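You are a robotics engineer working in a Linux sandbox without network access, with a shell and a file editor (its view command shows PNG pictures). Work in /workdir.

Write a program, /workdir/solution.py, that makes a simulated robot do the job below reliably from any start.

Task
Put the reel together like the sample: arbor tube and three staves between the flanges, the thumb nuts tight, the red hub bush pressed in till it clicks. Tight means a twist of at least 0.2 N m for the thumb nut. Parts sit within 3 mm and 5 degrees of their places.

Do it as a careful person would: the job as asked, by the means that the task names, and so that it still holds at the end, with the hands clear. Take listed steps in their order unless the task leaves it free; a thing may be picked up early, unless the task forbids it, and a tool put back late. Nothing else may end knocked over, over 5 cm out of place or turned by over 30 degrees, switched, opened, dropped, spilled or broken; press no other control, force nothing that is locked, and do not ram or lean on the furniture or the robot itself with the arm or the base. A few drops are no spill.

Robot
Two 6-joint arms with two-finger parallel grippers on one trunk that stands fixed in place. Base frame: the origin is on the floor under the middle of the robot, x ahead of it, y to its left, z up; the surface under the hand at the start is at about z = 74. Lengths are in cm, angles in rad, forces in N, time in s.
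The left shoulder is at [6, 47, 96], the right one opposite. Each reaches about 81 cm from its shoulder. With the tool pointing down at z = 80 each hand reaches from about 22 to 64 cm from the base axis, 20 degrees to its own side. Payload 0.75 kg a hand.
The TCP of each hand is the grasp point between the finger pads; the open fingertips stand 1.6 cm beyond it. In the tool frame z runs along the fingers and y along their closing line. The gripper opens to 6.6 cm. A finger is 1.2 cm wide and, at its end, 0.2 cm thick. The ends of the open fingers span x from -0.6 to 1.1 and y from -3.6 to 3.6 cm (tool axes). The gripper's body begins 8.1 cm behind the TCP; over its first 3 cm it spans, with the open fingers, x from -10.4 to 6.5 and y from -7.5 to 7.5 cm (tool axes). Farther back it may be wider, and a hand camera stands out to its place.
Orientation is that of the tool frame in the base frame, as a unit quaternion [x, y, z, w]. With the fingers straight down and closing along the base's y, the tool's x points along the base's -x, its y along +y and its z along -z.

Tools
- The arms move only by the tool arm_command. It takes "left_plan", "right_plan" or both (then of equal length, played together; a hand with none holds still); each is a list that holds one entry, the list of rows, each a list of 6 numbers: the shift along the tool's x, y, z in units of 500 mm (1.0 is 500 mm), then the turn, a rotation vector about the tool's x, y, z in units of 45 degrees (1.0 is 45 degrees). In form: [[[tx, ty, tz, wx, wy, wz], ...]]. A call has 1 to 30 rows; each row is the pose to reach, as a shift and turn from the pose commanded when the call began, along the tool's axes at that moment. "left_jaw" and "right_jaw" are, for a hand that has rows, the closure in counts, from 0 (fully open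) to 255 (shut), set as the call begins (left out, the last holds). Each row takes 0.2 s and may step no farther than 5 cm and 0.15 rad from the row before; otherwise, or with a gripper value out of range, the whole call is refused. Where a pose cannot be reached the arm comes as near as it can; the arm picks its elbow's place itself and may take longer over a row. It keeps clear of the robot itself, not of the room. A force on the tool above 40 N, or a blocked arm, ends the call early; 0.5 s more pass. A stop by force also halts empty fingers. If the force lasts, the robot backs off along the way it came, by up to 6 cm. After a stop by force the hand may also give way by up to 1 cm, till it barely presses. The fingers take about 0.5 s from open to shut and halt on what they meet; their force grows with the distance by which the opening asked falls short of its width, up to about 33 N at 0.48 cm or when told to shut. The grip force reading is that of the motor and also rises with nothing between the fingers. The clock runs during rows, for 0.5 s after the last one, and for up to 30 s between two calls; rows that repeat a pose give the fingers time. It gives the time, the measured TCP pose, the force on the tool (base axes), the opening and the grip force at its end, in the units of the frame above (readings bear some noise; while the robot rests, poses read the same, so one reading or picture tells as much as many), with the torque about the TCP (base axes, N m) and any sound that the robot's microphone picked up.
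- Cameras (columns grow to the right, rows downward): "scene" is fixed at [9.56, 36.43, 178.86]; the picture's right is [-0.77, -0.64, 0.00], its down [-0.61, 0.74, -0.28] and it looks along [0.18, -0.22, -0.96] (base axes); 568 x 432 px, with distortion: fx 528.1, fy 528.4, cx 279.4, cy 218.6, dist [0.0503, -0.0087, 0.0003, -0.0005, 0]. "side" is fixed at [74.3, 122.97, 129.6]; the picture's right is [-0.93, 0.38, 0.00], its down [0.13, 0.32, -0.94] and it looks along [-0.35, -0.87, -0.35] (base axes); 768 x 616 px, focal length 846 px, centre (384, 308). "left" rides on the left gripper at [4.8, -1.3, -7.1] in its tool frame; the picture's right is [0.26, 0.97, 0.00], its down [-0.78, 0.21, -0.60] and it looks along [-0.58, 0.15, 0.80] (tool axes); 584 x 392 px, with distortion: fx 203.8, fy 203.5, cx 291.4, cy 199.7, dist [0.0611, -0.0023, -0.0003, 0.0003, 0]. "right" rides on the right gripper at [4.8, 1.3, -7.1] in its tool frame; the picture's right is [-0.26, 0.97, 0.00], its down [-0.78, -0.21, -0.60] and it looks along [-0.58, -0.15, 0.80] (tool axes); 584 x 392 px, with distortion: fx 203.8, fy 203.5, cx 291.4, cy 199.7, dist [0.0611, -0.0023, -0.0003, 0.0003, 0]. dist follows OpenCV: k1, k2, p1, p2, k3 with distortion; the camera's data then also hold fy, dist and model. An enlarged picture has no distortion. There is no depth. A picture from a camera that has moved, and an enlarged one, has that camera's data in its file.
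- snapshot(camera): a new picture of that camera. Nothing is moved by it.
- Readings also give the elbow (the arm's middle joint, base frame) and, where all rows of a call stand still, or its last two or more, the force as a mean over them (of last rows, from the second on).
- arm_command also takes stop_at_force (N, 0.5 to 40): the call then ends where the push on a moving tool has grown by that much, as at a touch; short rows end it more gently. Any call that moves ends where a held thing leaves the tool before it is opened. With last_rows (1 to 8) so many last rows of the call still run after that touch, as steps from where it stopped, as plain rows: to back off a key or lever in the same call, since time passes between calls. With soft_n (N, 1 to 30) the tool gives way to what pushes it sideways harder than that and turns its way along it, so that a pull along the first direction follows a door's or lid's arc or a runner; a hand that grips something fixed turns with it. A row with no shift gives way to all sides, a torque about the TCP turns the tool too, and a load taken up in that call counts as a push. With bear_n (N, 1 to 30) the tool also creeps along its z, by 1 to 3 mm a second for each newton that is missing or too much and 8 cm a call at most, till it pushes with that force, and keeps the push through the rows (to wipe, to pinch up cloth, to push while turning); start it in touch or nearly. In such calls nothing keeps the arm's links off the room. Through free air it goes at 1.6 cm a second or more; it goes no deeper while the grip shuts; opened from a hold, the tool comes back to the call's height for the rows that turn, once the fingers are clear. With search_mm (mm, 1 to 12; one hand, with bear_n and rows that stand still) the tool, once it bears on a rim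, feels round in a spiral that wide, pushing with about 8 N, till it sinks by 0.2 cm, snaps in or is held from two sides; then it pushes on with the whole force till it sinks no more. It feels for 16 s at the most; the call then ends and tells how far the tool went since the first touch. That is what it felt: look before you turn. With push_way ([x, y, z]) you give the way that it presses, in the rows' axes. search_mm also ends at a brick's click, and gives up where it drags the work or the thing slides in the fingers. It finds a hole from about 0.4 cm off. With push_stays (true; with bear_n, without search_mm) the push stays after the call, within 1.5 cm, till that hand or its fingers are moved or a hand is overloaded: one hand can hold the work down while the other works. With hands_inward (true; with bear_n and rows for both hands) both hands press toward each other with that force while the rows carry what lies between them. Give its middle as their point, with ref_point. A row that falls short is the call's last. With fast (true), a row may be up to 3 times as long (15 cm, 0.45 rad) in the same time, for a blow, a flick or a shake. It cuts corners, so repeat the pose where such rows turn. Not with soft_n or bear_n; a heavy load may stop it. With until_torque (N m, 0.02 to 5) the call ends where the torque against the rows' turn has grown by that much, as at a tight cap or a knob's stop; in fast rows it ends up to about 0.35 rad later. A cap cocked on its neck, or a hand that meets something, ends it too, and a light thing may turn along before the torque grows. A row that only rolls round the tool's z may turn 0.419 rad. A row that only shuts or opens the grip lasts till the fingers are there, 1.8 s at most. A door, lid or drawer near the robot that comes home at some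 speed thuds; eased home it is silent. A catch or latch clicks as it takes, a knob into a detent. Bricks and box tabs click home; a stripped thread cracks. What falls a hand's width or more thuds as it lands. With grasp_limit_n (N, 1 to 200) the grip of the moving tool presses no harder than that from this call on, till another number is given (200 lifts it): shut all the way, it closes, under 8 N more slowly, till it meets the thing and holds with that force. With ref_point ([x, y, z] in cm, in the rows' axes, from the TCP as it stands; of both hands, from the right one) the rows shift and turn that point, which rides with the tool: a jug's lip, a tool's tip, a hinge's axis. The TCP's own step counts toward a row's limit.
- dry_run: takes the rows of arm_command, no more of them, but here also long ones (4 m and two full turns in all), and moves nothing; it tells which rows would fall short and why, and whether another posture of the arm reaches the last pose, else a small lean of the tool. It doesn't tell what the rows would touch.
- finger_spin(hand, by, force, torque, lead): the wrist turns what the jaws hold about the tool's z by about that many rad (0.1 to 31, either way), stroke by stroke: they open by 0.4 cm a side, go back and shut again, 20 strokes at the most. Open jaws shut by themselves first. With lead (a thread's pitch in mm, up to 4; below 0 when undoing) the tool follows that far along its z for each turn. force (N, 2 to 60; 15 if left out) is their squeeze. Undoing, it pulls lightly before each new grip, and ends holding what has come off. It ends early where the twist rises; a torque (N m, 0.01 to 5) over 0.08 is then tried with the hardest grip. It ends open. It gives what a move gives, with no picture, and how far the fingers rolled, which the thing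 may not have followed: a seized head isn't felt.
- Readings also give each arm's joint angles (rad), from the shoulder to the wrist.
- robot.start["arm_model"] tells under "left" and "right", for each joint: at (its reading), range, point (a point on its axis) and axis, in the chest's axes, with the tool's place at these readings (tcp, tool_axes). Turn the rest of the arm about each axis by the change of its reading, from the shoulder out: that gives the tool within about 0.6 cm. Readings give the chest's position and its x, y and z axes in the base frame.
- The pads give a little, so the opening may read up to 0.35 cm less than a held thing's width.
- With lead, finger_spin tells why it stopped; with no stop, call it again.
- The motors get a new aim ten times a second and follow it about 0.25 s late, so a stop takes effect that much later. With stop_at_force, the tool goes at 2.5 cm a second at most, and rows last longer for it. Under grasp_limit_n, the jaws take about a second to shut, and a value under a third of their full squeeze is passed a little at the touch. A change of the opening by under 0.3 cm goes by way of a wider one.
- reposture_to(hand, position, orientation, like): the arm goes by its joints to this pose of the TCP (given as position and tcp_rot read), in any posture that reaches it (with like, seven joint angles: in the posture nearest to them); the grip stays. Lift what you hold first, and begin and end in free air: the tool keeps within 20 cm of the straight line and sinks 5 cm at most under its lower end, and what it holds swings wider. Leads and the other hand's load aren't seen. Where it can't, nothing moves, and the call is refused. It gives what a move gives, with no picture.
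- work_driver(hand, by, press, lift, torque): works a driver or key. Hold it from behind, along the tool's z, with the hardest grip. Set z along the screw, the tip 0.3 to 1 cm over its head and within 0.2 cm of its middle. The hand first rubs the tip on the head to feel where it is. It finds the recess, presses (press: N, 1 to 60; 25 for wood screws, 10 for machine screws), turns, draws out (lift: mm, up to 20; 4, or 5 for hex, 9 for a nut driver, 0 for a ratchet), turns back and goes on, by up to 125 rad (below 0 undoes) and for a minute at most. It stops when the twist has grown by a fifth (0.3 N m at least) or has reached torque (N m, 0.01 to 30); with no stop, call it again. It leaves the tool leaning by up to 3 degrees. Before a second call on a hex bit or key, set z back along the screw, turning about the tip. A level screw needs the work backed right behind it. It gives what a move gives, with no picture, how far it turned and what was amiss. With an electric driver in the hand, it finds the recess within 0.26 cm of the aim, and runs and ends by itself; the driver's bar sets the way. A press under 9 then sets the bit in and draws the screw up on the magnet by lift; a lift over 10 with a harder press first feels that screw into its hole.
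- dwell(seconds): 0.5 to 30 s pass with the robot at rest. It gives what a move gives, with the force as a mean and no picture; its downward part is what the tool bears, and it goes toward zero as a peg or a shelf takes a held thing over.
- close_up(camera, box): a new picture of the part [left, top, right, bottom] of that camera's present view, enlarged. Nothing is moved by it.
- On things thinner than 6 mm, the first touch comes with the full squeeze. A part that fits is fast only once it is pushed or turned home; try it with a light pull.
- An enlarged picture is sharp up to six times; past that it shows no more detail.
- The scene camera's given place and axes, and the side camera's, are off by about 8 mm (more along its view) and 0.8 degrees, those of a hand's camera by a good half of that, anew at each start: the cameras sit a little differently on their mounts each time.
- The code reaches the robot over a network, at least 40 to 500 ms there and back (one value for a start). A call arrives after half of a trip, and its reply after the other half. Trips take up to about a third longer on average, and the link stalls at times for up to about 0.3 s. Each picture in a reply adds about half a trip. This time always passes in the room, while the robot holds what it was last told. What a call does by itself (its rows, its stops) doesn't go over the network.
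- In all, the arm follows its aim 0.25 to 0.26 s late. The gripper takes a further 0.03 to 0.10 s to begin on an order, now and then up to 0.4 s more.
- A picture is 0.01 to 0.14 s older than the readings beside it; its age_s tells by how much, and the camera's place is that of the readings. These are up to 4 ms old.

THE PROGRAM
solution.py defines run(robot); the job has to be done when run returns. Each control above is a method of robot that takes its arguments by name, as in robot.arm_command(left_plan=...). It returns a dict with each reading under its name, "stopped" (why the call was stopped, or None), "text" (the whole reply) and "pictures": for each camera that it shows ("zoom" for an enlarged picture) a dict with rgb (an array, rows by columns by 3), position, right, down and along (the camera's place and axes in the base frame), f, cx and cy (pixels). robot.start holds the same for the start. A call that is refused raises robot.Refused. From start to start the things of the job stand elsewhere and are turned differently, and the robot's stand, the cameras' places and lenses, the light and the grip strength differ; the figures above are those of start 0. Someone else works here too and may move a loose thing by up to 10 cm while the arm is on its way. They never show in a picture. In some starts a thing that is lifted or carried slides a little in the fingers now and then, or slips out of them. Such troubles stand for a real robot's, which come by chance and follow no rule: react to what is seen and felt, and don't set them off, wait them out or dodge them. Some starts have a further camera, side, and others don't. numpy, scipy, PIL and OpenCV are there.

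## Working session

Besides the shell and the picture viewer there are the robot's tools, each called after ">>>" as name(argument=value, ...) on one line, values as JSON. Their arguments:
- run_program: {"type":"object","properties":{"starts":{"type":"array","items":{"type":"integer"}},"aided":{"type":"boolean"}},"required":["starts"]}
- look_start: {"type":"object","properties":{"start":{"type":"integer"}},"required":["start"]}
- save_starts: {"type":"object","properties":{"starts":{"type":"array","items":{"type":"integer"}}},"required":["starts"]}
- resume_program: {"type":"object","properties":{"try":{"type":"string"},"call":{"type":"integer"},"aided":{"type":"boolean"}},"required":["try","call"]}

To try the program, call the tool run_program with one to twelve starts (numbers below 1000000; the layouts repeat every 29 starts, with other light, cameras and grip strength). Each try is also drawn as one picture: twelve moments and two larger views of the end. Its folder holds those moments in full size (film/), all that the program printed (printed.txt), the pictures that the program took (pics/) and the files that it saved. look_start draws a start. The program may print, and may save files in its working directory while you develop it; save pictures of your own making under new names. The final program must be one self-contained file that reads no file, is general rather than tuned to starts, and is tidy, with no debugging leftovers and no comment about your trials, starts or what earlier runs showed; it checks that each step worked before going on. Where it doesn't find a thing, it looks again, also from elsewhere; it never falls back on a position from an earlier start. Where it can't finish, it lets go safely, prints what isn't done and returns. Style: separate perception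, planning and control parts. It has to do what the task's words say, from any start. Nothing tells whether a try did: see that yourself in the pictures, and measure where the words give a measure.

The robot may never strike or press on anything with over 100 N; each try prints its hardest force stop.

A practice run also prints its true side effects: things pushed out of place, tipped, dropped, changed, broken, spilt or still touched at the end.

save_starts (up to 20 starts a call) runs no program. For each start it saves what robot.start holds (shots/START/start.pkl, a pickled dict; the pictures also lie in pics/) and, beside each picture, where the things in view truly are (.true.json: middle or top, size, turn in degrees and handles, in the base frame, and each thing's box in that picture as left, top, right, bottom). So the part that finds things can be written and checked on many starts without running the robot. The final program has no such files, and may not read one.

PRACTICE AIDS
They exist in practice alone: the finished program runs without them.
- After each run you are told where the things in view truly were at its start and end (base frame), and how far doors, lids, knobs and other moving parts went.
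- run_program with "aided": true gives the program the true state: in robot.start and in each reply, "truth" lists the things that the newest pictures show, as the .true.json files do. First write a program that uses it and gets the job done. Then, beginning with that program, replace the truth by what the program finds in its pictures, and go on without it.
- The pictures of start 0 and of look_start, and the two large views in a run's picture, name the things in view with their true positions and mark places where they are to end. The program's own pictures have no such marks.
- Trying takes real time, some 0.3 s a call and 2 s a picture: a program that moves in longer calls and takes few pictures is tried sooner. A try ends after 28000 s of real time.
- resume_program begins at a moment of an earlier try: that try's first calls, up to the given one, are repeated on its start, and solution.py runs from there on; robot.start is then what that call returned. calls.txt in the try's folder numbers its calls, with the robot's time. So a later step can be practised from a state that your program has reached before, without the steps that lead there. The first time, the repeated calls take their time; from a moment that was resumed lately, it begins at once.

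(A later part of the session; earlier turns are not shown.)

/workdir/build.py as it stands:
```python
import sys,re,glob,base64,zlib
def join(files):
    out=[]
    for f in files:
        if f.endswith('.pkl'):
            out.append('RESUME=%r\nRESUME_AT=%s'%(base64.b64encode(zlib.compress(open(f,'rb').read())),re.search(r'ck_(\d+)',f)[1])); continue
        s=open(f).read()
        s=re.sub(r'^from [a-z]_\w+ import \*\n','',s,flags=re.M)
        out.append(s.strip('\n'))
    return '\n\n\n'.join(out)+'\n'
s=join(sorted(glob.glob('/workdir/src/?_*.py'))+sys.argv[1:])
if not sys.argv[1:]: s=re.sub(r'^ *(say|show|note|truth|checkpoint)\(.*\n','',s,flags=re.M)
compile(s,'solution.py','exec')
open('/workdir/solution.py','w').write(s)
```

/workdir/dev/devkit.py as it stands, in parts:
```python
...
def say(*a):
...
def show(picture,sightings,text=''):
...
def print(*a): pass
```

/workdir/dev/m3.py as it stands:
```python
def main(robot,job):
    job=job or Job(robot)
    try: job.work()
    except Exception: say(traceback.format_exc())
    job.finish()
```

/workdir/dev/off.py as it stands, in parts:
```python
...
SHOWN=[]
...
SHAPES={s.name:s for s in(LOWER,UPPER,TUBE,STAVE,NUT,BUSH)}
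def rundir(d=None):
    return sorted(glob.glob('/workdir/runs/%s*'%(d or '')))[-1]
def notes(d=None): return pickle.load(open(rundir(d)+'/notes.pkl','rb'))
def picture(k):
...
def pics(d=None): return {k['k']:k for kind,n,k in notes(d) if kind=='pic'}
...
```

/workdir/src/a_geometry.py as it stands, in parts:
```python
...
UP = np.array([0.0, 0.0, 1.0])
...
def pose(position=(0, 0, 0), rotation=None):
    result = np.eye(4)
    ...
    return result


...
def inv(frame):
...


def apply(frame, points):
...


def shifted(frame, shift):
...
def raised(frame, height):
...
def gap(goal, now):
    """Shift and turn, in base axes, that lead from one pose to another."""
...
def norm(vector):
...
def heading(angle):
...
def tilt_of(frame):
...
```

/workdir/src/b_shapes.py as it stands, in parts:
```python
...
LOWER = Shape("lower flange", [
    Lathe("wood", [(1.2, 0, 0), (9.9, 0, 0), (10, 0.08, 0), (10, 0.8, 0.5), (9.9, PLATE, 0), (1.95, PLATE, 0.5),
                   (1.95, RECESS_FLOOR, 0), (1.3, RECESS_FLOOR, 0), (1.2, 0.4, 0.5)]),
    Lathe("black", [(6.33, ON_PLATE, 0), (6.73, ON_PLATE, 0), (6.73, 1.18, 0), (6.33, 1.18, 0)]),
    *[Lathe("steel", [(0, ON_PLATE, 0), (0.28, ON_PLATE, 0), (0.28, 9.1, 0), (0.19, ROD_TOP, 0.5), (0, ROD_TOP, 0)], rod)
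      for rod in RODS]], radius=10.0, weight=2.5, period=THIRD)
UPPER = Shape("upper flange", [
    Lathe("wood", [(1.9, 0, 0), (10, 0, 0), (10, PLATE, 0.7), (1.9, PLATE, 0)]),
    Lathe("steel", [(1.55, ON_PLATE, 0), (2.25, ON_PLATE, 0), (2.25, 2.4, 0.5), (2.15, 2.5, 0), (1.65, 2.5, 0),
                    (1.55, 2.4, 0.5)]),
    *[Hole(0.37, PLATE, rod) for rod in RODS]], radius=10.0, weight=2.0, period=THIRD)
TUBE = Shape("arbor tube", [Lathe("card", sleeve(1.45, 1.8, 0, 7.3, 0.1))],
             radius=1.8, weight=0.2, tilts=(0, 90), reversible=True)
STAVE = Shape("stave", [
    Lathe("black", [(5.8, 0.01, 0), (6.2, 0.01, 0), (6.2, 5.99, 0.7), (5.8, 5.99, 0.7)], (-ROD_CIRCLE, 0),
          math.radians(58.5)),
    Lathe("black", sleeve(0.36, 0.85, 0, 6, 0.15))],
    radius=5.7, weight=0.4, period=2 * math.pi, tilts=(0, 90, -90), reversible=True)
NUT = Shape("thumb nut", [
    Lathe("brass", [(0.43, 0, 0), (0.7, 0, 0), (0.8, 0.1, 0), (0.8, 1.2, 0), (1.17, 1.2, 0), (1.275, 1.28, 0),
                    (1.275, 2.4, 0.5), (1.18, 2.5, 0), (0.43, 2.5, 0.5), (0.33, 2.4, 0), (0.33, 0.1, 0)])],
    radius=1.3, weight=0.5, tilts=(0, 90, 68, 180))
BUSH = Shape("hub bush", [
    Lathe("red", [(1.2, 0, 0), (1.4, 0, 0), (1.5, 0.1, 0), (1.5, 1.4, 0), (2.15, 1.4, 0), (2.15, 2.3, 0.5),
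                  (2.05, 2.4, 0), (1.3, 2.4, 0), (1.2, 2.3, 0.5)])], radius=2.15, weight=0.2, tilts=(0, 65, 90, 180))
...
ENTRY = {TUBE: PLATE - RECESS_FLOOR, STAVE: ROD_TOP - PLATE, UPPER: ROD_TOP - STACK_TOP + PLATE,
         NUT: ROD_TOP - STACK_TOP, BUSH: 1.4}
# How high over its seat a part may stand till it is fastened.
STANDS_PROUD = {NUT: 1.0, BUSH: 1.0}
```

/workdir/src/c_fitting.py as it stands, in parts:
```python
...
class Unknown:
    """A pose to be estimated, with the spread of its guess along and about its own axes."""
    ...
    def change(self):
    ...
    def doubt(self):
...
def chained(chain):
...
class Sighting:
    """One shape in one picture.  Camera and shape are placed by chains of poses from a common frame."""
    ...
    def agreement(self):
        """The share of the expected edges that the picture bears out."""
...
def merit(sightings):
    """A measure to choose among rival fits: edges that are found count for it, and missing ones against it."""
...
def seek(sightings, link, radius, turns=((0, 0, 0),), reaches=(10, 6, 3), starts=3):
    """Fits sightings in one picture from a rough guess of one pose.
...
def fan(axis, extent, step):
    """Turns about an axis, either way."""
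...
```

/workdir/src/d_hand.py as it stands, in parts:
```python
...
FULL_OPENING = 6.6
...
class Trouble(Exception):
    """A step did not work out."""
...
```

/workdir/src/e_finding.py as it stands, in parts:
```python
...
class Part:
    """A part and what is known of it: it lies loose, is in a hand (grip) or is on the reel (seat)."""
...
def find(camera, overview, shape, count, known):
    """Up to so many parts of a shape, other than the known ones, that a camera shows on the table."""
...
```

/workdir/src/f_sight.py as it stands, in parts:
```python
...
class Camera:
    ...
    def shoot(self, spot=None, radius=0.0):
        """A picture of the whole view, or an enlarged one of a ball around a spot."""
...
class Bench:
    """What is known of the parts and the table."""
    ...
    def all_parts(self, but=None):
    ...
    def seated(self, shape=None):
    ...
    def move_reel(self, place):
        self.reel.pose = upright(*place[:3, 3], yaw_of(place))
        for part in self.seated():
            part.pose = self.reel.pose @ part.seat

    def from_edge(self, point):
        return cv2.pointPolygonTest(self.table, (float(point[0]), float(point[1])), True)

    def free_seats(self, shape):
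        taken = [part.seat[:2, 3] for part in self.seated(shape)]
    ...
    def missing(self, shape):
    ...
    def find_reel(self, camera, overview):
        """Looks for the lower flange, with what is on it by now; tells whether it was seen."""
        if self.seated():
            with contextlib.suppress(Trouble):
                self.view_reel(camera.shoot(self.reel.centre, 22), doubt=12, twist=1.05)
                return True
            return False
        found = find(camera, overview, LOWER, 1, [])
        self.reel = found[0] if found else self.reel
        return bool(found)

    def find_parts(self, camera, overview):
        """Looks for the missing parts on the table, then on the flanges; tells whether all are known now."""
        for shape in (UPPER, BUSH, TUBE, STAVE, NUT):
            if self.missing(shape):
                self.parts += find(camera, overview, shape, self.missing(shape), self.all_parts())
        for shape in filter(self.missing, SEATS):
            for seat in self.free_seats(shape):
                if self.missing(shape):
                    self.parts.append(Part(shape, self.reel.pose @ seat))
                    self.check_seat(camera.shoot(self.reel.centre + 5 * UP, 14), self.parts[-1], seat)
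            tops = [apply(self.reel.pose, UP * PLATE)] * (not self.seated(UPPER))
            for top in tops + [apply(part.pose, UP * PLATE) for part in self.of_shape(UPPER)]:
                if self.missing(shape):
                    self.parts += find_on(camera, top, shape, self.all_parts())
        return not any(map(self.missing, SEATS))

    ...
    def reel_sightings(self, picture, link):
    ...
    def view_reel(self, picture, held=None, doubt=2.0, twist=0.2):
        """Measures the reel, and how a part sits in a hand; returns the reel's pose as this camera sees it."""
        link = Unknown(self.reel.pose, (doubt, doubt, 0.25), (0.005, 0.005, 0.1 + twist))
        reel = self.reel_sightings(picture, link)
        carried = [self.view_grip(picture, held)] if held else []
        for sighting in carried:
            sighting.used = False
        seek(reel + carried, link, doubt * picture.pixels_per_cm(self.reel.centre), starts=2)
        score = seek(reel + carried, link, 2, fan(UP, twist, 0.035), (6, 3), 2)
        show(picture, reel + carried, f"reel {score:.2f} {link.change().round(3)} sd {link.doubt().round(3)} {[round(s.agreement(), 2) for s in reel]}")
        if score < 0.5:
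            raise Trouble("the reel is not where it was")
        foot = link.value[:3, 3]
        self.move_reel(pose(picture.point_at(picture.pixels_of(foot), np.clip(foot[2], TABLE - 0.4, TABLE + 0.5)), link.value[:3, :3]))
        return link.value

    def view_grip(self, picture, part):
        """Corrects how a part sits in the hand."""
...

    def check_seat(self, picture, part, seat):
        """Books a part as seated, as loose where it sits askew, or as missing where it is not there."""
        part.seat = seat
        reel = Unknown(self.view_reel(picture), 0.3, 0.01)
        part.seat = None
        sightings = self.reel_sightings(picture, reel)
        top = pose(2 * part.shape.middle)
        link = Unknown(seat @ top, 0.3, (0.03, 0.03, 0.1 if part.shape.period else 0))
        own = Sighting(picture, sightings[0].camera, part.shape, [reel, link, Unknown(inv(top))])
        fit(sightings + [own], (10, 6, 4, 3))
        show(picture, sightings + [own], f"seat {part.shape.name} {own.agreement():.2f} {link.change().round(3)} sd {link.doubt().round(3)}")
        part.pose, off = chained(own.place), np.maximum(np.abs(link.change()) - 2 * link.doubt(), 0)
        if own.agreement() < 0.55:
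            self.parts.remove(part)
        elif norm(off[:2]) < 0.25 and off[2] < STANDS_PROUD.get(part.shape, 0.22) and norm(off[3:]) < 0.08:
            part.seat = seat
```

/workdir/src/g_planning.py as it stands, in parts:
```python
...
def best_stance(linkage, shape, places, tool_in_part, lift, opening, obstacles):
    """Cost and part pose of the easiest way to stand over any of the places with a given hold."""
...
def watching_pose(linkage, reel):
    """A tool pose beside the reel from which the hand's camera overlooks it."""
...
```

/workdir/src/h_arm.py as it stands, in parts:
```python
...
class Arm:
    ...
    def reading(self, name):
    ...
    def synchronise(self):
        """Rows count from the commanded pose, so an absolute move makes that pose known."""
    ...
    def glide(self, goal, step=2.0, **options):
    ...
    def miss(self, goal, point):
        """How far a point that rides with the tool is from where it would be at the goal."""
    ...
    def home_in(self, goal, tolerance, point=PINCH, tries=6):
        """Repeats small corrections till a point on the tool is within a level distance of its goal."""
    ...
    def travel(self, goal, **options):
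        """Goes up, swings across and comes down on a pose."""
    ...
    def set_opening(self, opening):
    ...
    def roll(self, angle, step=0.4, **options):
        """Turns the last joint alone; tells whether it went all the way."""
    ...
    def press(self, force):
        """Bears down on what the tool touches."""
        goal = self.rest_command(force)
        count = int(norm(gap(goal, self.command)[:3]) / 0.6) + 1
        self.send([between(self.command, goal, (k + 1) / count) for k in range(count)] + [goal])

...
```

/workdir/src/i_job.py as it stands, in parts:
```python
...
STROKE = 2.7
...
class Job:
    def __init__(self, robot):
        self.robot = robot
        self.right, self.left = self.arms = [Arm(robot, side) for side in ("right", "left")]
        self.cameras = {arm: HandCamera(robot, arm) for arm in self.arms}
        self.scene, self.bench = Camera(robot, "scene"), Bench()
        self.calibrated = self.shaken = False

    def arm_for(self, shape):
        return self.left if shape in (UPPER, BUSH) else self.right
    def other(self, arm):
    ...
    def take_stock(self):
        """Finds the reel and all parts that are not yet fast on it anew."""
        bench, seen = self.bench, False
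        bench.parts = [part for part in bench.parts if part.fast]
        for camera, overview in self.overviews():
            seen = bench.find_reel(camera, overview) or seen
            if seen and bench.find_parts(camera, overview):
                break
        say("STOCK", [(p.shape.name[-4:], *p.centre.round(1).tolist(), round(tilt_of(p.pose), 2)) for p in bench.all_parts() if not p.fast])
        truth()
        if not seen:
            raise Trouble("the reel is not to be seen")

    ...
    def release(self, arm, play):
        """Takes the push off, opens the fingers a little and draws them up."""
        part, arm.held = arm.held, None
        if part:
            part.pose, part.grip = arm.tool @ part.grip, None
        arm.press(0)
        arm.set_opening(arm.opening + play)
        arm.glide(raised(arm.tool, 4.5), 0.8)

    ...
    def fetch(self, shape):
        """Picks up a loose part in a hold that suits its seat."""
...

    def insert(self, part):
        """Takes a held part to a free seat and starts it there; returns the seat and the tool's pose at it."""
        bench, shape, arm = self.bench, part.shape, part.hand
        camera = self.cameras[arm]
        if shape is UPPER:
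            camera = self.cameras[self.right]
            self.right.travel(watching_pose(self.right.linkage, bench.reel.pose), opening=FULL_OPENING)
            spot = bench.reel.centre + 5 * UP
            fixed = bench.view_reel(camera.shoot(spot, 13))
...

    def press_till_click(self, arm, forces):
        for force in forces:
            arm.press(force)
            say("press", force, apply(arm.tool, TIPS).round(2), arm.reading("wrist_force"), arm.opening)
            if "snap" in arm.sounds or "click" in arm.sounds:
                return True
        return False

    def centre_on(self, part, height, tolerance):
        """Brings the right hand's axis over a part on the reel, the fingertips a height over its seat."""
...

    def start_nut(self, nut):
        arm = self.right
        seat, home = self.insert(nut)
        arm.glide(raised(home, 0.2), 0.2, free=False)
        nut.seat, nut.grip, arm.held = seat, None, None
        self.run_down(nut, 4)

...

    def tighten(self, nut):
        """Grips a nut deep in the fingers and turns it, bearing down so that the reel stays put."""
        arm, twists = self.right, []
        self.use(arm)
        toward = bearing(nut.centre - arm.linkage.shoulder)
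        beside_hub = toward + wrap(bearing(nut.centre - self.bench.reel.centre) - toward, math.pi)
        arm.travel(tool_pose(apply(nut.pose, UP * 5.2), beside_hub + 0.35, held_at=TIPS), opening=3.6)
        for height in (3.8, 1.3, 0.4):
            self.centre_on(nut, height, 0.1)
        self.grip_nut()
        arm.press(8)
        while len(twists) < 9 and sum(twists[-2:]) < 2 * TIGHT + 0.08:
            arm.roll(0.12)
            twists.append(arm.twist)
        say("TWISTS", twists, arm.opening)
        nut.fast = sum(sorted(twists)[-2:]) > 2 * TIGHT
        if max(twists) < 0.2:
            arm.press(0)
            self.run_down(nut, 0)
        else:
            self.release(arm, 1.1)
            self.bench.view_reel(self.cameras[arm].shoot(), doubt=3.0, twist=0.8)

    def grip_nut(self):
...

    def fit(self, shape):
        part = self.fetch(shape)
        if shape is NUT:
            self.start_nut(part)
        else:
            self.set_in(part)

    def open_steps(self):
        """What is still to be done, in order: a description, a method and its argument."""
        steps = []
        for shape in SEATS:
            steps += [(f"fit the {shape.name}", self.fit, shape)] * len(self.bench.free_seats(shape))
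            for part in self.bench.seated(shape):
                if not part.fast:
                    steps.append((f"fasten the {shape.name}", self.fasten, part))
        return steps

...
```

```bash
cd /workdir; cat > /tmp/e.py <<'E'
import sys; sys.path.insert(0,'/workdir'); from sub import *
J='src/i_job.py'; F='src/f_sight.py'
sub(F,'(0.005, 0.005, 0.1 + twist))','(0.005, 0.005, 0.02 + twist))')
sub(F,'''        score = seek(reel + carried, link, 2, fan(UP, twist, 0.035), (6, 3), 2)
''','''        score = seek(reel + carried, link, 2, fan(UP, twist, 0.035), (6, 3), 2 + int(twist))
''')
sub(F,'''                self.view_reel(camera.shoot(self.reel.centre, 22), doubt=12, twist=1.05)
                return True
''','''                self.view_reel(camera.shoot(self.reel.centre, 22), doubt=12, twist=math.pi)
                self.view_reel(camera.shoot(self.reel.centre + 6 * UP, 12), doubt=1, twist=math.pi)
                return True
''')
sub(F,'''        for shape in (UPPER, BUSH, TUBE, STAVE, NUT):
            if self.missing(shape):
                self.parts += find(camera, overview, shape, self.missing(shape), self.all_parts())
''','''        for part in self.seated():
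            if not part.fast:
                self.check_seat(camera.shoot(self.reel.centre + 5 * UP, 14), part, part.seat)
        for shape in (UPPER, BUSH, TUBE, STAVE, NUT):
            if self.missing(shape):
                self.parts += find(camera, overview, shape, self.missing(shape), self.all_parts())
''')
cut(F,'    def check_seat',None,'''    def fit_on_reel(self, picture, shape, reel_pose, place):
        """A sighting of a shape, fitted from a place on the reel; the second of its poses is that of its top."""
        reel = Unknown(reel_pose, 0.3, 0.01)
        others = self.reel_sightings(picture, reel)
        top = pose(2 * shape.middle)
        link = Unknown(place @ top, 0.3, (0.03, 0.03, 0.1 if shape.period else 0))
        own = Sighting(picture, others[0].camera, shape, [reel, link, Unknown(inv(top))])
        fit(others + [own], (10, 6, 4, 3))
        show(picture, others + [own], f"seat {shape.name} {own.agreement():.2f} {link.change().round(3)} sd {link.doubt().round(3)}")
        return own

    def check_seat(self, picture, part, seat, doubt=2.0, twist=0.2):
        """Books a part as seated, as loose where it sits askew, or as missing where it is not there."""
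        part.seat = seat
        reel = self.view_reel(picture, doubt=doubt, twist=twist)
        part.seat = None
        leeway = SEAT_LEEWAY[part.shape]
        own = max((self.fit_on_reel(picture, part.shape, reel, raised(seat, height))
                   for height in np.arange(0, leeway.above, 0.65)), key=lambda sighting: merit([sighting]))
        top = own.place[1]
        off = np.maximum(np.abs(gap(top.value, seat @ pose(2 * part.shape.middle))) - 2 * top.doubt(), 0)
        part.pose = chained(own.place)
        if own.agreement() < 0.55:
            self.parts.remove(part)
        elif norm(off[:2]) < leeway.aside and off[2] < leeway.above and norm(off[3:]) < leeway.turn:
            part.seat = seat
''')
cut('src/b_shapes.py','# How high over its seat',None,'''# How far off its seat a part may be and count as fitted; nuts and the bush stand proud till they are fastened.
Leeway = namedtuple("Leeway", "aside above turn")
SEAT_LEEWAY = {TUBE: Leeway(0.3, 0.22, 0.08), STAVE: Leeway(0.25, 0.25, 0.035), UPPER: Leeway(0.25, 0.15, 0.02),
               NUT: Leeway(0.6, 1.7, 0.25), BUSH: Leeway(0.25, 1.0, 0.08)}
''')
sub(J,'''        """Finds the reel and all parts that are not yet fast on it anew."""
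        bench, seen = self.bench, False
        bench.parts = [part for part in bench.parts if part.fast]
''','''        """Finds the reel and all parts that are not yet fast on it anew."""
        bench, seen = self.bench, False
        bench.parts = bench.seated()
''')
cut(J,'    def insert(self','    def press_till_click','''    def aim(self, part, seat, doubt=0.5, twist=0.0):
        """Looks at the reel and at a held part; returns the tool's pose that would put the part on a seat.

        The upper flange hides the rods from the hand that holds it, so the other hand watches it.
        """
        if part.shape is UPPER:
            self.bench.view_grip(self.watch_reel(), part)
            reel = self.watched_reel
        else:
            reel = self.bench.view_reel(self.cameras[part.hand].shoot(), part, doubt, twist)
        return reel @ seat @ inv(part.grip)

    def watch_reel(self):
        return self.cameras[self.right].shoot(self.bench.reel.centre + 5 * UP, 13)

    def choose_seat(self, part):
        """The free seat that a held part is easiest to bring to, turned to suit the hand."""
        bench, arm = self.bench, part.hand
        loose = [other for other in bench.parts if other.loose]
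        places = [bench.reel.pose @ seat for seat in bench.free_seats(part.shape)]
        cost, place = best_stance(arm.linkage, part.shape, places, inv(part.grip), 0.0, arm.opening, loose)
        if cost == math.inf:
            raise Trouble(f"the {part.shape.name} cannot be brought to its seat")
        return inv(bench.reel.pose) @ place

    def insert(self, part, seat):
        """Takes a held part to a seat and starts it there; returns the tool's pose for the part at home."""
        arm, entry = part.hand, ENTRY[part.shape]
        depth = 0.55 if part.shape is NUT else 0.8
        lower_end = part.shape.middle - seat[2, 2] * part.shape.middle
        arm.travel(raised(self.bench.reel.pose @ seat @ inv(part.grip), entry + 2.2))
        home = self.aim(part, seat, doubt=2.0, twist=0.1)
        arm.home_in(raised(home, entry + 0.8), 0.15, apply(part.grip, lower_end))
        for attempt in range(10):
            home = shifted(self.aim(part, seat), heading(2.4 * attempt) * 0.03 * max(attempt - 2, 0))
            arm.home_in(raised(home, entry + 0.35), 0.06, apply(part.grip, lower_end))
            say("over", arm.miss(raised(home, entry), apply(part.grip, lower_end)).round(2))
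            arm.glide(raised(home, entry - depth), 0.2, free=False)
            say("down", arm.miss(raised(home, entry), apply(part.grip, lower_end)).round(2), arm.reading("wrist_force"))
            home = self.aim(part, seat)
            short = -arm.miss(home, apply(part.grip, lower_end))
            say("seen", part.shape.name, (short - UP * entry).round(2), gap(arm.tool, home)[3:].round(3))
            if short[2] < entry - 0.3 and norm(short[:2]) < 0.35 and tilt_of(arm.tool @ inv(home)) < max(
                    SEAT_LEEWAY[part.shape].turn / 2, 0.06):
                return home
            arm.glide(raised(arm.tool, 0.9), 0.3)
        raise Trouble(f"the {part.shape.name} does not go in")

    def set_in(self, part, seat):
        """Lowers a held part onto its seat, lets go and checks how it sits."""
        arm = part.hand
        arm.sounds = ""
        home = self.insert(part, seat)
        if part.shape is STAVE:
            arm.glide(raised(home, 1.2), 0.4, free=False)
            home = self.aim(part, seat)
            arm.glide(raised(home, 0.6), 0.3, free=False)
        arm.glide(raised(home, -0.3), 0.3, free=False)
        say("home", arm.miss(home, part.grip[:3, 3]).round(2), arm.reading("wrist_force"))
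        fast = part.shape is not BUSH or self.press_till_click(arm, (8, 14, 20))
        self.release(arm, 0.9)
        self.confirm(arm, part, seat)
        part.fast = fast

    def confirm(self, arm, part, seat, **doubts):
        self.bench.check_seat(self.cameras[arm].shoot(), part, seat, **doubts)
        if part.seat is None:
            raise Trouble(f"the {part.shape.name} does not sit in its place")

''')
cut(J,'    def start_nut','    def tighten','''    def start_nut(self, nut, seat):
        arm = self.right
        arm.glide(raised(self.insert(nut, seat), 0.65), 0.2, free=False)
        nut.seat, nut.grip, arm.held = seat, None, None
        self.run_down(nut, 4)

    def run_down(self, nut, least):
        """Spins a nut down its rod till the twist rises, bearing down on it so that the reel does not turn along."""
        arm, snug = self.right, False
        for stroke in range(11):
            arm.press(0)
            arm.set_opening(3.6)
            arm.roll(-STROKE - arm.joints[5])
            self.centre_on(nut, 1.0, 0.16)
            self.grip_nut()
            arm.press(6)
            snug = not arm.roll(STROKE - arm.joints[5], 0.2, until_torque=0.08) and stroke >= least
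            say("stroke", arm.twist, arm.opening, arm.reading("wrist_force"))
            if snug:
                break
        self.release(arm, 0.9)
        if not snug:
            self.bench.parts.remove(nut)
            raise Trouble("the thumb nut does not run down")
        self.confirm(arm, nut, nut.seat, doubt=3.0, twist=0.8)

''')
sub(J,'''            arm.press(0)
            self.run_down(nut, 0)''','''            self.run_down(nut, 0)''')
cut(J,'    def fit(self','    def open_steps','''    def fit(self, shape):
        part = self.fetch(shape)
        if shape is UPPER:
            self.right.travel(watching_pose(self.right.linkage, self.bench.reel.pose), opening=FULL_OPENING)
            self.watched_reel = self.bench.view_reel(self.watch_reel())
        put_on = self.start_nut if shape is NUT else self.set_in
        put_on(part, self.choose_seat(part))

''')
sub(J,'''        self.calibrated = self.shaken = False
''','''        self.calibrated = self.shaken = False
        self.watched_reel = None
''')
sub('src/h_arm.py','''        """Bears down on what the tool touches."""
''','''        """Bears down on what the tool touches."""
        if not self.in_step:
            self.synchronise()
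''')
E
python /tmp/e.py; grep -n "STANDS_PROUD" src/*; cat > dev/reg.py <<'E'
# regression of view_reel on recorded pictures: reg.py run [pattern]
import sys; sys.path+=['/workdir/dev','/workdir/src','/workdir']
from off import *
from multiprocessing import Pool
def bench_of(p):
    b=Bench(); G=p.things[0][2]; b.reel=Part(LOWER,G); held=None
    for n,T,g,u in p.things[1:]:
        q=Part(SHAPES[n],T)
        if u: q.seat=inv(G)@g; b.parts.append(q)
        else: held=q
    return b,held
def one(k):
    p=picture(k); b,held=bench_of(p); SHOWN.clear()
    b.view_grip=lambda pic,part: Sighting(pic,[Unknown(pic.pose)],part.shape,[Unknown(part.pose)])
    try: T=b.view_reel(p,held,2.0,0.2)
    except Trouble: T=chained(SHOWN[-1][1][0].place)
    d=gap(T,p.things[0][1]); return k['k'],k['text'][:60],d,SHOWN[-1][2][:60]
if __name__=='__main__':
  for r in sys.argv[1:]:
    K=[k for k in pics(r).values() if k['text'].startswith('reel')]
    with Pool(8) as P: R=P.map(one,K)
    print(r,len(R))
    for n,t,d,t2 in R:
        if norm(d[:3])>0.15 or abs(d[5])>0.03: print(n,' '.join(t.split()),'->',' '.join(t2.split()))
E
nproc; time OMP_NUM_THREADS=1 python dev/reg.py 028_start10 028_start8 028_start9 2>&1 | cut -c1-150
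```

```text
2
028_start10 138
105 reel 0.90 [-0.025 0.013 -0.008 0. 0.002 -0.156] sd [0. -> reel 0.89 [-0.024 0.014 -0.008 0.001 0.002 0.012] sd [0.
202 reel 0.81 [-0.029 -0.02 -0.026 -0.003 0.001 0.161] sd [0. -> reel 0.80 [-0.027 -0.021 -0.025 -0.003 0.001 -0. ] sd [0.
203 reel 0.64 [-0.152 -0.354 0.014 -0.002 0.003 0.155] sd [0. -> reel 0.74 [-0.314 -0.357 0.05 -0.005 -0.003 0.015] sd [0.
028_start8 75
028_start9 68
real	4m15.023s
user	8m10.433s
sys	0m2.900s
```

```bash
cd /workdir; python build.py dev/devkit.py dev/m3.py && python -m pyflakes solution.py 2>/dev/null | head; grep -n "def run_down" -A22 src/i_job.py; ls runs | tail -3
```

```text
298:    def run_down(self, nut, least):
299-        """Spins a nut down its rod till the twist rises, bearing down on it so that the reel does not turn along."""
300-        arm, snug = self.right, False
301-        for stroke in range(11):
302-            arm.press(0)
303-            arm.set_opening(3.6)
304-            arm.roll(-STROKE - arm.joints[5])
305-            self.centre_on(nut, 1.0, 0.16)
306-            self.grip_nut()
307-            arm.press(6)
308-            snug = not arm.roll(STROKE - arm.joints[5], 0.2, until_torque=0.08) and stroke >= least
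309-            say("stroke", arm.twist, arm.opening, arm.reading("wrist_force"))
310-            if snug:
311-                break
312-        self.release(arm, 0.9)
313-        if not snug:
314-            self.bench.parts.remove(nut)
315-            raise Trouble("the thumb nut does not run down")
316-        self.confirm(arm, nut, nut.seat, doubt=3.0, twist=0.8)
317-
318-    def tighten(self, nut):
319-        """Grips a nut deep in the fingers and turns it, bearing down so that the reel stays put."""
320-        arm, twists = self.right, []
028_start8
028_start9
029_start14
```

>>> run_program(starts=[7,10,11,14,15,19,18,20,21,22])

```text
start 7: the program ran to its end; ended at 1275 s after 641 calls; force stops 0; side effects: none; picture: runs/030_start7/film.png
truly, at the start (base frame, cm): lower reel flange middle [51.2, 3.5, 78.6], turned -78.0 degrees; arbor tube middle [37.7, -16.1, 77.6], turned -65.0 degrees; upper reel flange middle [54.5, 32.6, 75.3], turned -79.0 degrees; barrel stave middle [48.0, -16.7, 77.0], turned -68.0 degrees; barrel stave middle [59.5, -25.7, 77.0], turned -85.0 degrees; barrel stave middle [45.4, -37.2, 77.0], turned -114.0 degrees; hub bush middle [33.2, 6.2, 75.2], turned -68.0 degrees; thumb nut middle [38.0, -24.6, 75.2], turned -118.0 degrees; thumb nut middle [38.8, -29.5, 75.2], turned -177.0 degrees; thumb nut middle [43.6, -27.6, 75.2], turned -85.0 degrees
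truly, at the end (base frame, cm): lower reel flange middle [39.3, -9.3, 78.6], turned -96.0 degrees; arbor tube middle [39.4, -9.3, 78.0], turned -42.0 degrees; upper reel flange middle [39.3, -9.2, 82.1], turned -96.0 degrees; barrel stave middle [43.9, -9.8, 77.9], turned -6.0 degrees; barrel stave middle [37.4, -5.1, 77.9], turned 115.0 degrees; barrel stave middle [36.7, -13.0, 77.9], turned -126.0 degrees; hub bush middle [39.3, -9.2, 83.3], turned -59.0 degrees; thumb nut middle [44.3, -9.8, 83.0], turned 176.0 degrees; thumb nut middle [37.3, -4.7, 83.0], turned 140.0 degrees; thumb nut middle [36.4, -13.3, 83.0], turned -121.0 degrees

start 10: the program ran to its end; ended at 1294 s after 679 calls; force stops 0; side effects: none; picture: runs/030_start10/film.png
truly, at the start (base frame, cm): lower reel flange middle [53.3, -4.1, 78.6], turned -159.0 degrees; arbor tube middle [40.0, -25.5, 77.6], turned -87.0 degrees; upper reel flange middle [51.8, 27.0, 75.3], turned -48.0 degrees; barrel stave middle [49.7, -22.9, 77.0], turned -108.0 degrees; barrel stave middle [65.6, -28.3, 77.0], turned -137.0 degrees; barrel stave middle [57.9, -42.0, 77.0], turned -120.0 degrees; hub bush middle [31.5, 14.4, 75.2], turned -103.0 degrees; thumb nut middle [42.7, -33.6, 75.2], turned -97.0 degrees; thumb nut middle [34.5, -26.3, 75.2], turned -100.0 degrees; thumb nut middle [41.9, -40.1, 75.2], turned -55.0 degrees
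truly, at the end (base frame, cm): lower reel flange middle [37.1, -12.8, 78.6], turned -149.0 degrees; arbor tube middle [37.0, -12.7, 78.0], turned -73.0 degrees; upper reel flange middle [37.1, -12.7, 82.1], turned -29.0 degrees; barrel stave middle [39.4, -16.7, 77.9], turned -59.0 degrees; barrel stave middle [32.5, -12.8, 77.9], turned -179.0 degrees; barrel stave middle [39.3, -8.7, 77.9], turned 61.0 degrees; hub bush middle [37.1, -12.7, 83.3], turned -177.0 degrees; thumb nut middle [32.1, -12.8, 83.0], turned -84.0 degrees; thumb nut middle [39.5, -8.4, 83.0], turned -143.0 degrees; thumb nut middle [39.6, -17.0, 83.0], turned -66.0 degrees

start 11: the program ran to its end; ended at 1367 s after 648 calls; force stops 0; side effects: none; picture: runs/030_start11/film.png
truly, at the start (base frame, cm): lower reel flange middle [38.4, -5.1, 78.6], turned -96.0 degrees; arbor tube middle [27.3, -22.3, 77.6], turned -100.0 degrees; upper reel flange middle [37.4, 26.3, 75.3], turned -101.0 degrees; barrel stave middle [40.9, -20.9, 77.0], turned -103.0 degrees; barrel stave middle [54.4, -18.5, 77.0], turned 23.0 degrees; barrel stave middle [48.4, -34.2, 77.0], turned 45.0 degrees; hub bush middle [24.0, 10.9, 75.2], turned -95.0 degrees; thumb nut middle [23.7, -27.6, 75.2], turned -113.0 degrees; thumb nut middle [27.3, -35.2, 75.2], turned -91.0 degrees; thumb nut middle [33.4, -31.4, 75.2], turned -104.0 degrees
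truly, at the end (base frame, cm): lower reel flange middle [38.2, -7.1, 78.6], turned -103.0 degrees; arbor tube middle [38.3, -7.2, 78.0], turned -97.0 degrees; upper reel flange middle [38.3, -7.2, 82.1], turned -104.0 degrees; barrel stave middle [42.7, -8.2, 77.9], turned -14.0 degrees; barrel stave middle [35.1, -10.5, 77.9], turned -134.0 degrees; barrel stave middle [37.0, -2.7, 77.9], turned 107.0 degrees; hub bush middle [38.3, -7.2, 83.3], turned -4.0 degrees; thumb nut middle [34.8, -10.8, 83.0], turned -113.0 degrees; thumb nut middle [36.8, -2.3, 83.0], turned -102.0 degrees; thumb nut middle [43.1, -8.3, 83.0], turned -134.0 degrees

start 14: the program ran to its end; ended at 1544 s after 699 calls; force stops 0; side effects: none; picture: runs/030_start14/film.png
truly, at the start (base frame, cm): lower reel flange middle [51.6, 16.9, 78.6], turned -86.0 degrees; arbor tube middle [38.6, -4.2, 77.6], turned -95.0 degrees; upper reel flange middle [47.5, 40.9, 75.3], turned -84.0 degrees; barrel stave middle [54.8, -3.8, 77.0], turned -63.0 degrees; barrel stave middle [49.8, -17.1, 77.0], turned -78.0 degrees; barrel stave middle [59.5, -11.1, 77.0], turned -93.0 degrees; hub bush middle [35.1, 22.2, 75.2], turned -115.0 degrees; thumb nut middle [44.0, -0.2, 75.2], turned -57.0 degrees; thumb nut middle [31.5, -11.1, 75.2], turned -72.0 degrees; thumb nut middle [50.7, -31.2, 75.2], turned 16.0 degrees
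truly, at the end (base frame, cm): lower reel flange middle [36.5, -6.3, 78.6], turned -88.0 degrees; arbor tube middle [36.5, -6.3, 78.1], turned -73.0 degrees; upper reel flange middle [36.5, -6.2, 82.3], turned -88.0 degrees; barrel stave middle [34.0, -2.3, 77.9], turned 122.0 degrees; barrel stave middle [41.1, -6.1, 77.9], turned 2.0 degrees; barrel stave middle [34.3, -10.3, 78.1], turned -107.0 degrees; hub bush middle [35.1, 22.2, 75.2], turned -115.0 degrees; thumb nut middle [46.1, -22.2, 75.2], turned 53.0 degrees; thumb nut middle [34.1, -10.7, 83.3], turned 62.0 degrees; thumb nut middle [33.8, -2.1, 83.2], turned -174.0 degrees

start 15: the program ran to its end; ended at 1408 s after 662 calls; force stops 0; side effects: none; picture: runs/030_start15/film.png
truly, at the start (base frame, cm): lower reel flange middle [44.7, 8.8, 78.6], turned -92.0 degrees; arbor tube middle [36.0, -9.2, 77.6], turned 65.0 degrees; upper reel flange middle [47.5, 36.3, 75.3], turned -59.0 degrees; barrel stave middle [50.3, -7.7, 77.0], turned -91.0 degrees; barrel stave middle [46.6, -20.2, 77.0], turned -80.0 degrees; barrel stave middle [59.1, -22.4, 77.0], turned -45.0 degrees; hub bush middle [29.8, 23.7, 75.2], turned -92.0 degrees; thumb nut middle [29.7, -13.5, 75.2], turned -80.0 degrees; thumb nut middle [35.5, -21.6, 75.2], turned -91.0 degrees; thumb nut middle [45.3, -35.9, 75.2], turned -52.0 degrees
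truly, at the end (base frame, cm): lower reel flange middle [32.9, -5.6, 78.6], turned -106.0 degrees; arbor tube middle [32.9, -5.5, 78.0], turned 77.0 degrees; upper reel flange middle [32.9, -5.6, 82.1], turned -107.0 degrees; barrel stave middle [31.8, -1.2, 77.9], turned 104.0 degrees; barrel stave middle [37.2, -6.8, 77.9], turned -18.0 degrees; barrel stave middle [29.4, -8.7, 77.9], turned -137.0 degrees; hub bush middle [32.9, -5.6, 83.3], turned -108.0 degrees; thumb nut middle [29.2, -9.0, 83.0], turned -128.0 degrees; thumb nut middle [31.7, -0.7, 83.0], turned -108.0 degrees; thumb nut middle [37.6, -7.0, 83.0], turned -69.0 degrees

start 19: the program ran to its end; ended at 1444 s after 966 calls; force stops 0; side effects: none; picture: runs/030_start19/film.png
truly, at the start (base frame, cm): lower reel flange middle [51.0, 6.8, 78.6], turned -174.0 degrees; arbor tube middle [35.9, -9.7, 77.6], turned -75.0 degrees; upper reel flange middle [58.8, 37.5, 75.3], turned -98.0 degrees; barrel stave middle [58.3, -8.8, 77.0], turned -104.0 degrees; barrel stave middle [61.1, -21.1, 77.0], turned -68.0 degrees; barrel stave middle [46.8, -29.3, 77.0], turned -35.0 degrees; hub bush middle [42.0, 26.1, 75.2], turned -98.0 degrees; thumb nut middle [45.1, -15.4, 75.2], turned -64.0 degrees; thumb nut middle [38.3, -24.8, 75.2], turned -79.0 degrees; thumb nut middle [39.0, -32.1, 75.2], turned -167.0 degrees
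truly, at the end (base frame, cm): lower reel flange middle [40.3, -10.1, 78.6], turned 173.0 degrees; arbor tube middle [40.4, -10.1, 78.1], turned -75.0 degrees; upper reel flange middle [58.8, 37.5, 75.3], turned -98.0 degrees; barrel stave middle [40.9, -14.8, 78.1], turned -89.0 degrees; barrel stave middle [54.6, -28.8, 77.0], turned -70.0 degrees; barrel stave middle [44.5, -8.3, 77.9], turned 23.0 degrees; hub bush middle [42.0, 26.1, 75.2], turned -98.0 degrees; thumb nut middle [41.6, -46.9, 75.2], turned -78.0 degrees; thumb nut middle [38.3, -24.8, 75.2], turned -79.0 degrees; thumb nut middle [39.0, -32.1, 75.2], turned -167.0 degrees

start 18: the program ran to its end; ended at 1264 s after 620 calls; force stops 0; side effects: none; picture: runs/030_start18/film.png
truly, at the start (base frame, cm): lower reel flange middle [48.2, -2.7, 78.6], turned -88.0 degrees; arbor tube middle [33.5, -20.2, 77.6], turned 59.0 degrees; upper reel flange middle [46.9, 29.2, 75.3], turned -54.0 degrees; barrel stave middle [63.6, -17.6, 77.0], turned 106.0 degrees; barrel stave middle [46.9, -21.3, 77.0], turned -101.0 degrees; barrel stave middle [55.4, -34.5, 77.0], turned -115.0 degrees; hub bush middle [30.6, 6.8, 75.2], turned -89.0 degrees; thumb nut middle [37.2, -28.9, 75.2], turned -84.0 degrees; thumb nut middle [41.9, -28.9, 75.2], turned -78.0 degrees; thumb nut middle [35.1, -37.8, 75.2], turned -145.0 degrees
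truly, at the end (base frame, cm): lower reel flange middle [37.0, -11.0, 78.6], turned -96.0 degrees; arbor tube middle [37.0, -11.0, 78.1], turned 68.0 degrees; upper reel flange middle [37.1, -11.0, 82.1], turned -96.0 degrees; barrel stave middle [35.2, -6.8, 77.9], turned 113.0 degrees; barrel stave middle [41.6, -11.5, 77.9], turned -7.0 degrees; barrel stave middle [34.3, -14.7, 77.9], turned -127.0 degrees; hub bush middle [37.1, -11.0, 83.4], turned -125.0 degrees; thumb nut middle [34.1, -15.0, 83.0], turned -92.0 degrees; thumb nut middle [42.0, -11.5, 83.0], turned -114.0 degrees; thumb nut middle [35.0, -6.4, 83.0], turned -140.0 degrees

start 20: the program ran to its end; ended at 1190 s after 599 calls; force stops 0; side effects: none; picture: runs/030_start20/film.png
truly, at the start (base frame, cm): lower reel flange middle [50.8, 2.1, 78.6], turned 97.0 degrees; arbor tube middle [35.3, -7.8, 77.6], turned -83.0 degrees; upper reel flange middle [45.5, 25.9, 75.3], turned -99.0 degrees; barrel stave middle [49.5, -15.4, 77.0], turned -80.0 degrees; barrel stave middle [52.5, -25.5, 77.0], turned -105.0 degrees; barrel stave middle [46.0, -36.1, 77.0], turned -71.0 degrees; hub bush middle [32.7, 8.6, 75.2], turned -102.0 degrees; thumb nut middle [33.6, -23.1, 75.2], turned 26.0 degrees; thumb nut middle [27.4, -23.7, 75.2], turned -77.0 degrees; thumb nut middle [35.8, -30.1, 75.2], turned -113.0 degrees
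truly, at the end (base frame, cm): lower reel flange middle [32.4, -9.1, 78.6], turned 96.0 degrees; arbor tube middle [32.4, -9.1, 78.0], turned -93.0 degrees; upper reel flange middle [32.4, -9.2, 82.1], turned -144.0 degrees; barrel stave middle [27.8, -9.5, 77.9], turned -176.0 degrees; barrel stave middle [34.3, -4.8, 77.9], turned 65.0 degrees; barrel stave middle [35.1, -12.8, 77.9], turned -55.0 degrees; hub bush middle [32.3, -9.1, 83.4], turned -112.0 degrees; thumb nut middle [34.4, -4.5, 83.0], turned 119.0 degrees; thumb nut middle [35.3, -13.1, 83.0], turned -102.0 degrees; thumb nut middle [27.4, -9.6, 83.0], turned -114.0 degrees

start 21: the program ran to its end; ended at 1356 s after 696 calls; force stops 0; side effects: none; picture: runs/030_start21/film.png
truly, at the start (base frame, cm): lower reel flange middle [52.2, -1.2, 78.6], turned -101.0 degrees; arbor tube middle [43.2, -21.9, 77.6], turned -107.0 degrees; upper reel flange middle [49.5, 26.0, 75.3], turned -84.0 degrees; barrel stave middle [61.1, -22.8, 77.0], turned -98.0 degrees; barrel stave middle [52.0, -30.8, 77.0], turned -100.0 degrees; barrel stave middle [52.9, -45.0, 77.0], turned 2.0 degrees; hub bush middle [33.5, 10.5, 75.2], turned -84.0 degrees; thumb nut middle [37.7, -28.9, 75.2], turned -56.0 degrees; thumb nut middle [43.4, -34.6, 75.2], turned -91.0 degrees; thumb nut middle [32.6, -39.5, 75.2], turned 42.0 degrees
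truly, at the end (base frame, cm): lower reel flange middle [37.6, -11.7, 78.6], turned -110.0 degrees; arbor tube middle [37.6, -11.6, 78.0], turned -81.0 degrees; upper reel flange middle [37.7, -11.7, 82.1], turned -111.0 degrees; barrel stave middle [34.1, -14.6, 77.9], turned -141.0 degrees; barrel stave middle [36.9, -7.2, 77.9], turned 99.0 degrees; barrel stave middle [41.9, -13.3, 77.9], turned -21.0 degrees; hub bush middle [37.7, -11.7, 83.3], turned -63.0 degrees; thumb nut middle [42.3, -13.4, 83.0], turned -76.0 degrees; thumb nut middle [33.8, -14.8, 83.0], turned -95.0 degrees; thumb nut middle [36.8, -6.7, 83.0], turned 36.0 degrees

start 22: the program ran to its end; ended at 1286 s after 660 calls; force stops 0; side effects: none; picture: runs/030_start22/film.png
truly, at the start (base frame, cm): lower reel flange middle [53.8, 0.2, 78.6], turned -83.0 degrees; arbor tube middle [38.3, -9.6, 77.6], turned -139.0 degrees; upper reel flange middle [52.5, 27.0, 75.3], turned -67.0 degrees; barrel stave middle [54.0, -18.7, 77.0], turned -77.0 degrees; barrel stave middle [49.9, -28.0, 77.0], turned -86.0 degrees; barrel stave middle [56.9, -35.1, 77.0], turned -98.0 degrees; hub bush middle [38.1, 6.6, 75.2], turned -111.0 degrees; thumb nut middle [38.3, -19.4, 75.2], turned -89.0 degrees; thumb nut middle [34.0, -27.3, 75.2], turned 170.0 degrees; thumb nut middle [31.9, -37.4, 75.2], turned -72.0 degrees
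truly, at the end (base frame, cm): lower reel flange middle [39.5, -11.6, 78.6], turned -104.0 degrees; arbor tube middle [39.5, -11.7, 78.1], turned -138.0 degrees; upper reel flange middle [39.5, -11.7, 82.1], turned -104.0 degrees; barrel stave middle [38.2, -7.1, 77.9], turned 106.0 degrees; barrel stave middle [43.9, -12.7, 77.9], turned -15.0 degrees; barrel stave middle [36.2, -14.9, 77.9], turned -134.0 degrees; hub bush middle [39.5, -11.7, 83.3], turned -156.0 degrees; thumb nut middle [36.0, -15.2, 83.0], turned -165.0 degrees; thumb nut middle [44.3, -12.9, 83.0], turned 136.0 degrees; thumb nut middle [38.1, -6.8, 83.0], turned -83.0 degrees
```

```bash
cd /workdir; ./S 030 | cut -c1-110; ./L runs/030_start14 | grep -E "seat (stave|upper)|TWISTS|^\[[0-9]*\] home"
```

```text
/workdir/runs/030_start10
[674]  {'heard': 'snap'}
[679] RESULT []
/workdir/runs/030_start11
[643]  {'heard': 'snap'}
[648] RESULT []
/workdir/runs/030_start14
[101] TROUBLE the thumb nut has slipped out
[103] TROUBLE the right arm stopped in row 1 (right hand): the held thing left the tool
[370] TROUBLE the stave does not go in
[523] TROUBLE the right arm stopped in row 8 (right hand): the held thing left the tool
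[622] TROUBLE the thumb nut is not where it was
[639] TROUBLE the thumb nut is not where it was
[656] TROUBLE the thumb nut is not where it was
[673] TROUBLE the thumb nut is not where it was
[690] TROUBLE the thumb nut is not where it was
[699] RESULT ['fit the thumb nut', 'fasten the thumb nut', 'fasten the thumb nut', 'fit the hub bush']
/workdir/runs/030_start15
[657]  {'heard': 'snap'}
[662] RESULT []
/workdir/runs/030_start18
[615]  {'heard': 'snap'}
[616]  {'heard': 'pop'}
[620] RESULT []
/workdir/runs/030_start19
[164] TROUBLE the stave is not where it was
[330] TROUBLE there is no way to take the stave to the reel
[422] TROUBLE there is no way to take the stave to the reel
[507] TROUBLE there is no way to take the stave to the reel
[602] TROUBLE there is no way to take the stave to the reel
[692] TROUBLE there is no way to take the stave to the reel
[779] TROUBLE there is no way to take the stave to the reel
[870] TROUBLE there is no way to take the stave to the reel
[962] TROUBLE there is no way to take the stave to the reel
[966] RESULT ['fit the stave', 'fit the upper flange', 'fit the thumb nut', 'fit the thumb nut', 'fit the thum
/workdir/runs/030_start20
[594]  {'heard': 'snap'}
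[596]  {'heard': 'pop'}
[599] RESULT []
/workdir/runs/030_start21
[171] TROUBLE the stave cannot be reached
[189] TROUBLE the stave cannot be reached
[204] TROUBLE the stave cannot be reached
[649] TROUBLE the hub bush is not where it was
[691]  {'heard': 'snap'}
[696] RESULT []
/workdir/runs/030_start22
[655]  {'heard': 'snap'}
[660] RESULT []
/workdir/runs/030_start7
[230] TROUBLE the upper flange is not where it was
[635]  {'heard': 'snap'}
[641] RESULT []
[182] home [0.06 0.11 0.13] [-2.4, -2.9, -0.5]
[211] home [-0.1 -0.03 0.14] [1.7, 1.8, 4.6]
[215] v61 seat stave 0.93 [ 0.001 0.061 -0.124 -0.002 0.001 -0.012]
[250] home [ 0.17 -0.34 0.17] [-0.5, 4.1, 1.2]
[254] v81 seat stave 0.81 [ 0.056 -0.198 -0.019 -0.013 0.001 0.034]
[409] home [-0.15 0.01 -0.13] [-1.7, -3.7, 2.4]
[413] v144 seat stave 0.83 [ 0.03 0.12 0.061 -0.004 -0.015 0.021]
[443] home [-0.07 0.15 -0.32] [-1.6, 0.9, 0.6]
[447] v152 seat upper flange 0.96 [ 0.066 -0.042 0.173 -0.008 0.011 0.004]
```

```bash
cd /workdir; for s in 18 20 22 7; do ./L runs/030_start$s | tail -9 | cut -c1-120; done; tail -9 runs/030_start18/calls.txt | cut -c1-150; tail -8 runs/030_start20/calls.txt | cut -c1-150
```

```text
[613] seen hub bush [ 0.03 0.12 -0.71] [ 0.005 -0.001 -0. ]
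[614] home [-0.08 0.06 -0.64] [-3.3, 6.7, -0.1]
[615] EXTRA arm_command {'heard': 'snap'}
[615] press 8 [ 36.32 -11.47 83.88] [4.3, -5.1, 7.0] 4.2
[616] EXTRA arm_command {'heard': 'pop'}
[619] v176 reel 0.86 [ 0.032 0.034 0.042 -0.002 -0.001 -0.004] [0.0, 0.92, 0.89, 0.0, 0.0, 0.0, 0.0, 0.89, 0.84, 0.75]
[619] v177 seat hub bush 0.88 [ 0.177 0.012 0.088 -0.002 0.002 0. ]
[619] v178 seat hub bush 0.89 [ 0.151 0.018 -0.525 -0. 0.005 0. ]
[620] RESULT []
[592] home [-0. 0.12 -0.2 ] [0.1, -0.9, 2.2]
[593] press 8 [32.45 -9.49 83.8 ] [0.2, -1.0, 8.2] 4.06
[594] EXTRA arm_command {'heard': 'snap'}
[594] press 14 [32.45 -9.49 83.8 ] [1.0, -1.1, 17.5] 4.06
[596] EXTRA arm_command {'heard': 'pop'}
[598] v159 reel 0.86 [-0.057 -0.046 0.029 -0.004 0.001 0.002] [0.0, 0.94, 0.92, 0.0, 0.0, 0.0, 0.0, 0.84, 0.8, 0.92]
[598] v160 seat hub bush 0.90 [ 0.023 -0.066 0.169 -0.005 -0.005 -0. ]
[598] v161 seat hub bush 0.90 [ 0.015 -0.052 -0.442 -0.003 -0.003 -0. ]
[599] RESULT []
[647] v168 reel 0.89 [ 0.056 -0.072 0.008 -0.002 -0.001 0. ] [0.0, 0.96, 0.94, 0.0, 0.0, 0.0, 0.0, 0.64, 0.86, 0.9]
[647] v169 seat hub bush 0.96 [ 0.126 -0.086 0.124 0.004 -0.003 0. ]
[647] v170 seat hub bush 0.96 [ 0.109 -0.082 -0.5 0.005 0. -0. ]
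[648] CHECKPOINT 1 False
[651] v171 reel 0.90 [-0.081 0.069 -0.118 -0.002 -0.002 0. ] [0.71, 0.96, 0.92, 0.0, 0.0, 0.0, 0.0, 0.88, 0.93, 0.91]
[651] centre [-0.26 0.24 -2.26]
[655] EXTRA arm_command {'heard': 'snap'}
[656] press 8 [ 39.69 -11.46 84.64] [-1.5, -1.9, 8.7] 3.07
[660] RESULT []
[634] v172 reel 0.85 [-0.007 -0.017 0.008 -0.001 -0.002 0.004] [0.5, 0.0, 0.0, 0.0, 0.0, 0.91, 0.94, 0.9, 0.0]
[634] seen hub bush [ 0.02 -0.02 -0.81] [-0.005 0.001 -0.004]
[635] EXTRA arm_command {'heard': 'snap'}
[635] home [-0.15 0.03 -0.02] [-1.3, 1.4, 2.5]
[636] press 8 [39.2 -9.67 83.96] [2.7, -3.4, 7.2] 4.14
[640] v173 reel 0.89 [ 0.037 0.026 -0. -0.001 -0.001 -0.002] [0.0, 0.0, 0.0, 0.0, 0.0, 0.96, 0.92, 0.85, 0.92, 0.88]
[640] v174 seat hub bush 0.92 [ 0.057 -0.053 0.008 0.002 -0.001 0. ]
[640] v175 seat hub bush 0.92 [ 0.051 -0.037 -0.612 0.006 0. -0. ]
[641] RESULT []
612 1246.2 s arm_command
613 1246.3 s close_up
614 1249.6 s arm_command
615 1251.1 s arm_command
616 1252.8 s arm_command
617 1254.2 s arm_command
618 1256.6 s arm_command
619 1256.8 s close_up
620 1264.0 s arm_command
592 1174.0 s arm_command
593 1175.4 s arm_command
594 1176.8 s arm_command
595 1179.1 s arm_command
596 1180.5 s arm_command
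597 1182.8 s arm_command
598 1182.9 s close_up
599 1189.6 s arm_command
```

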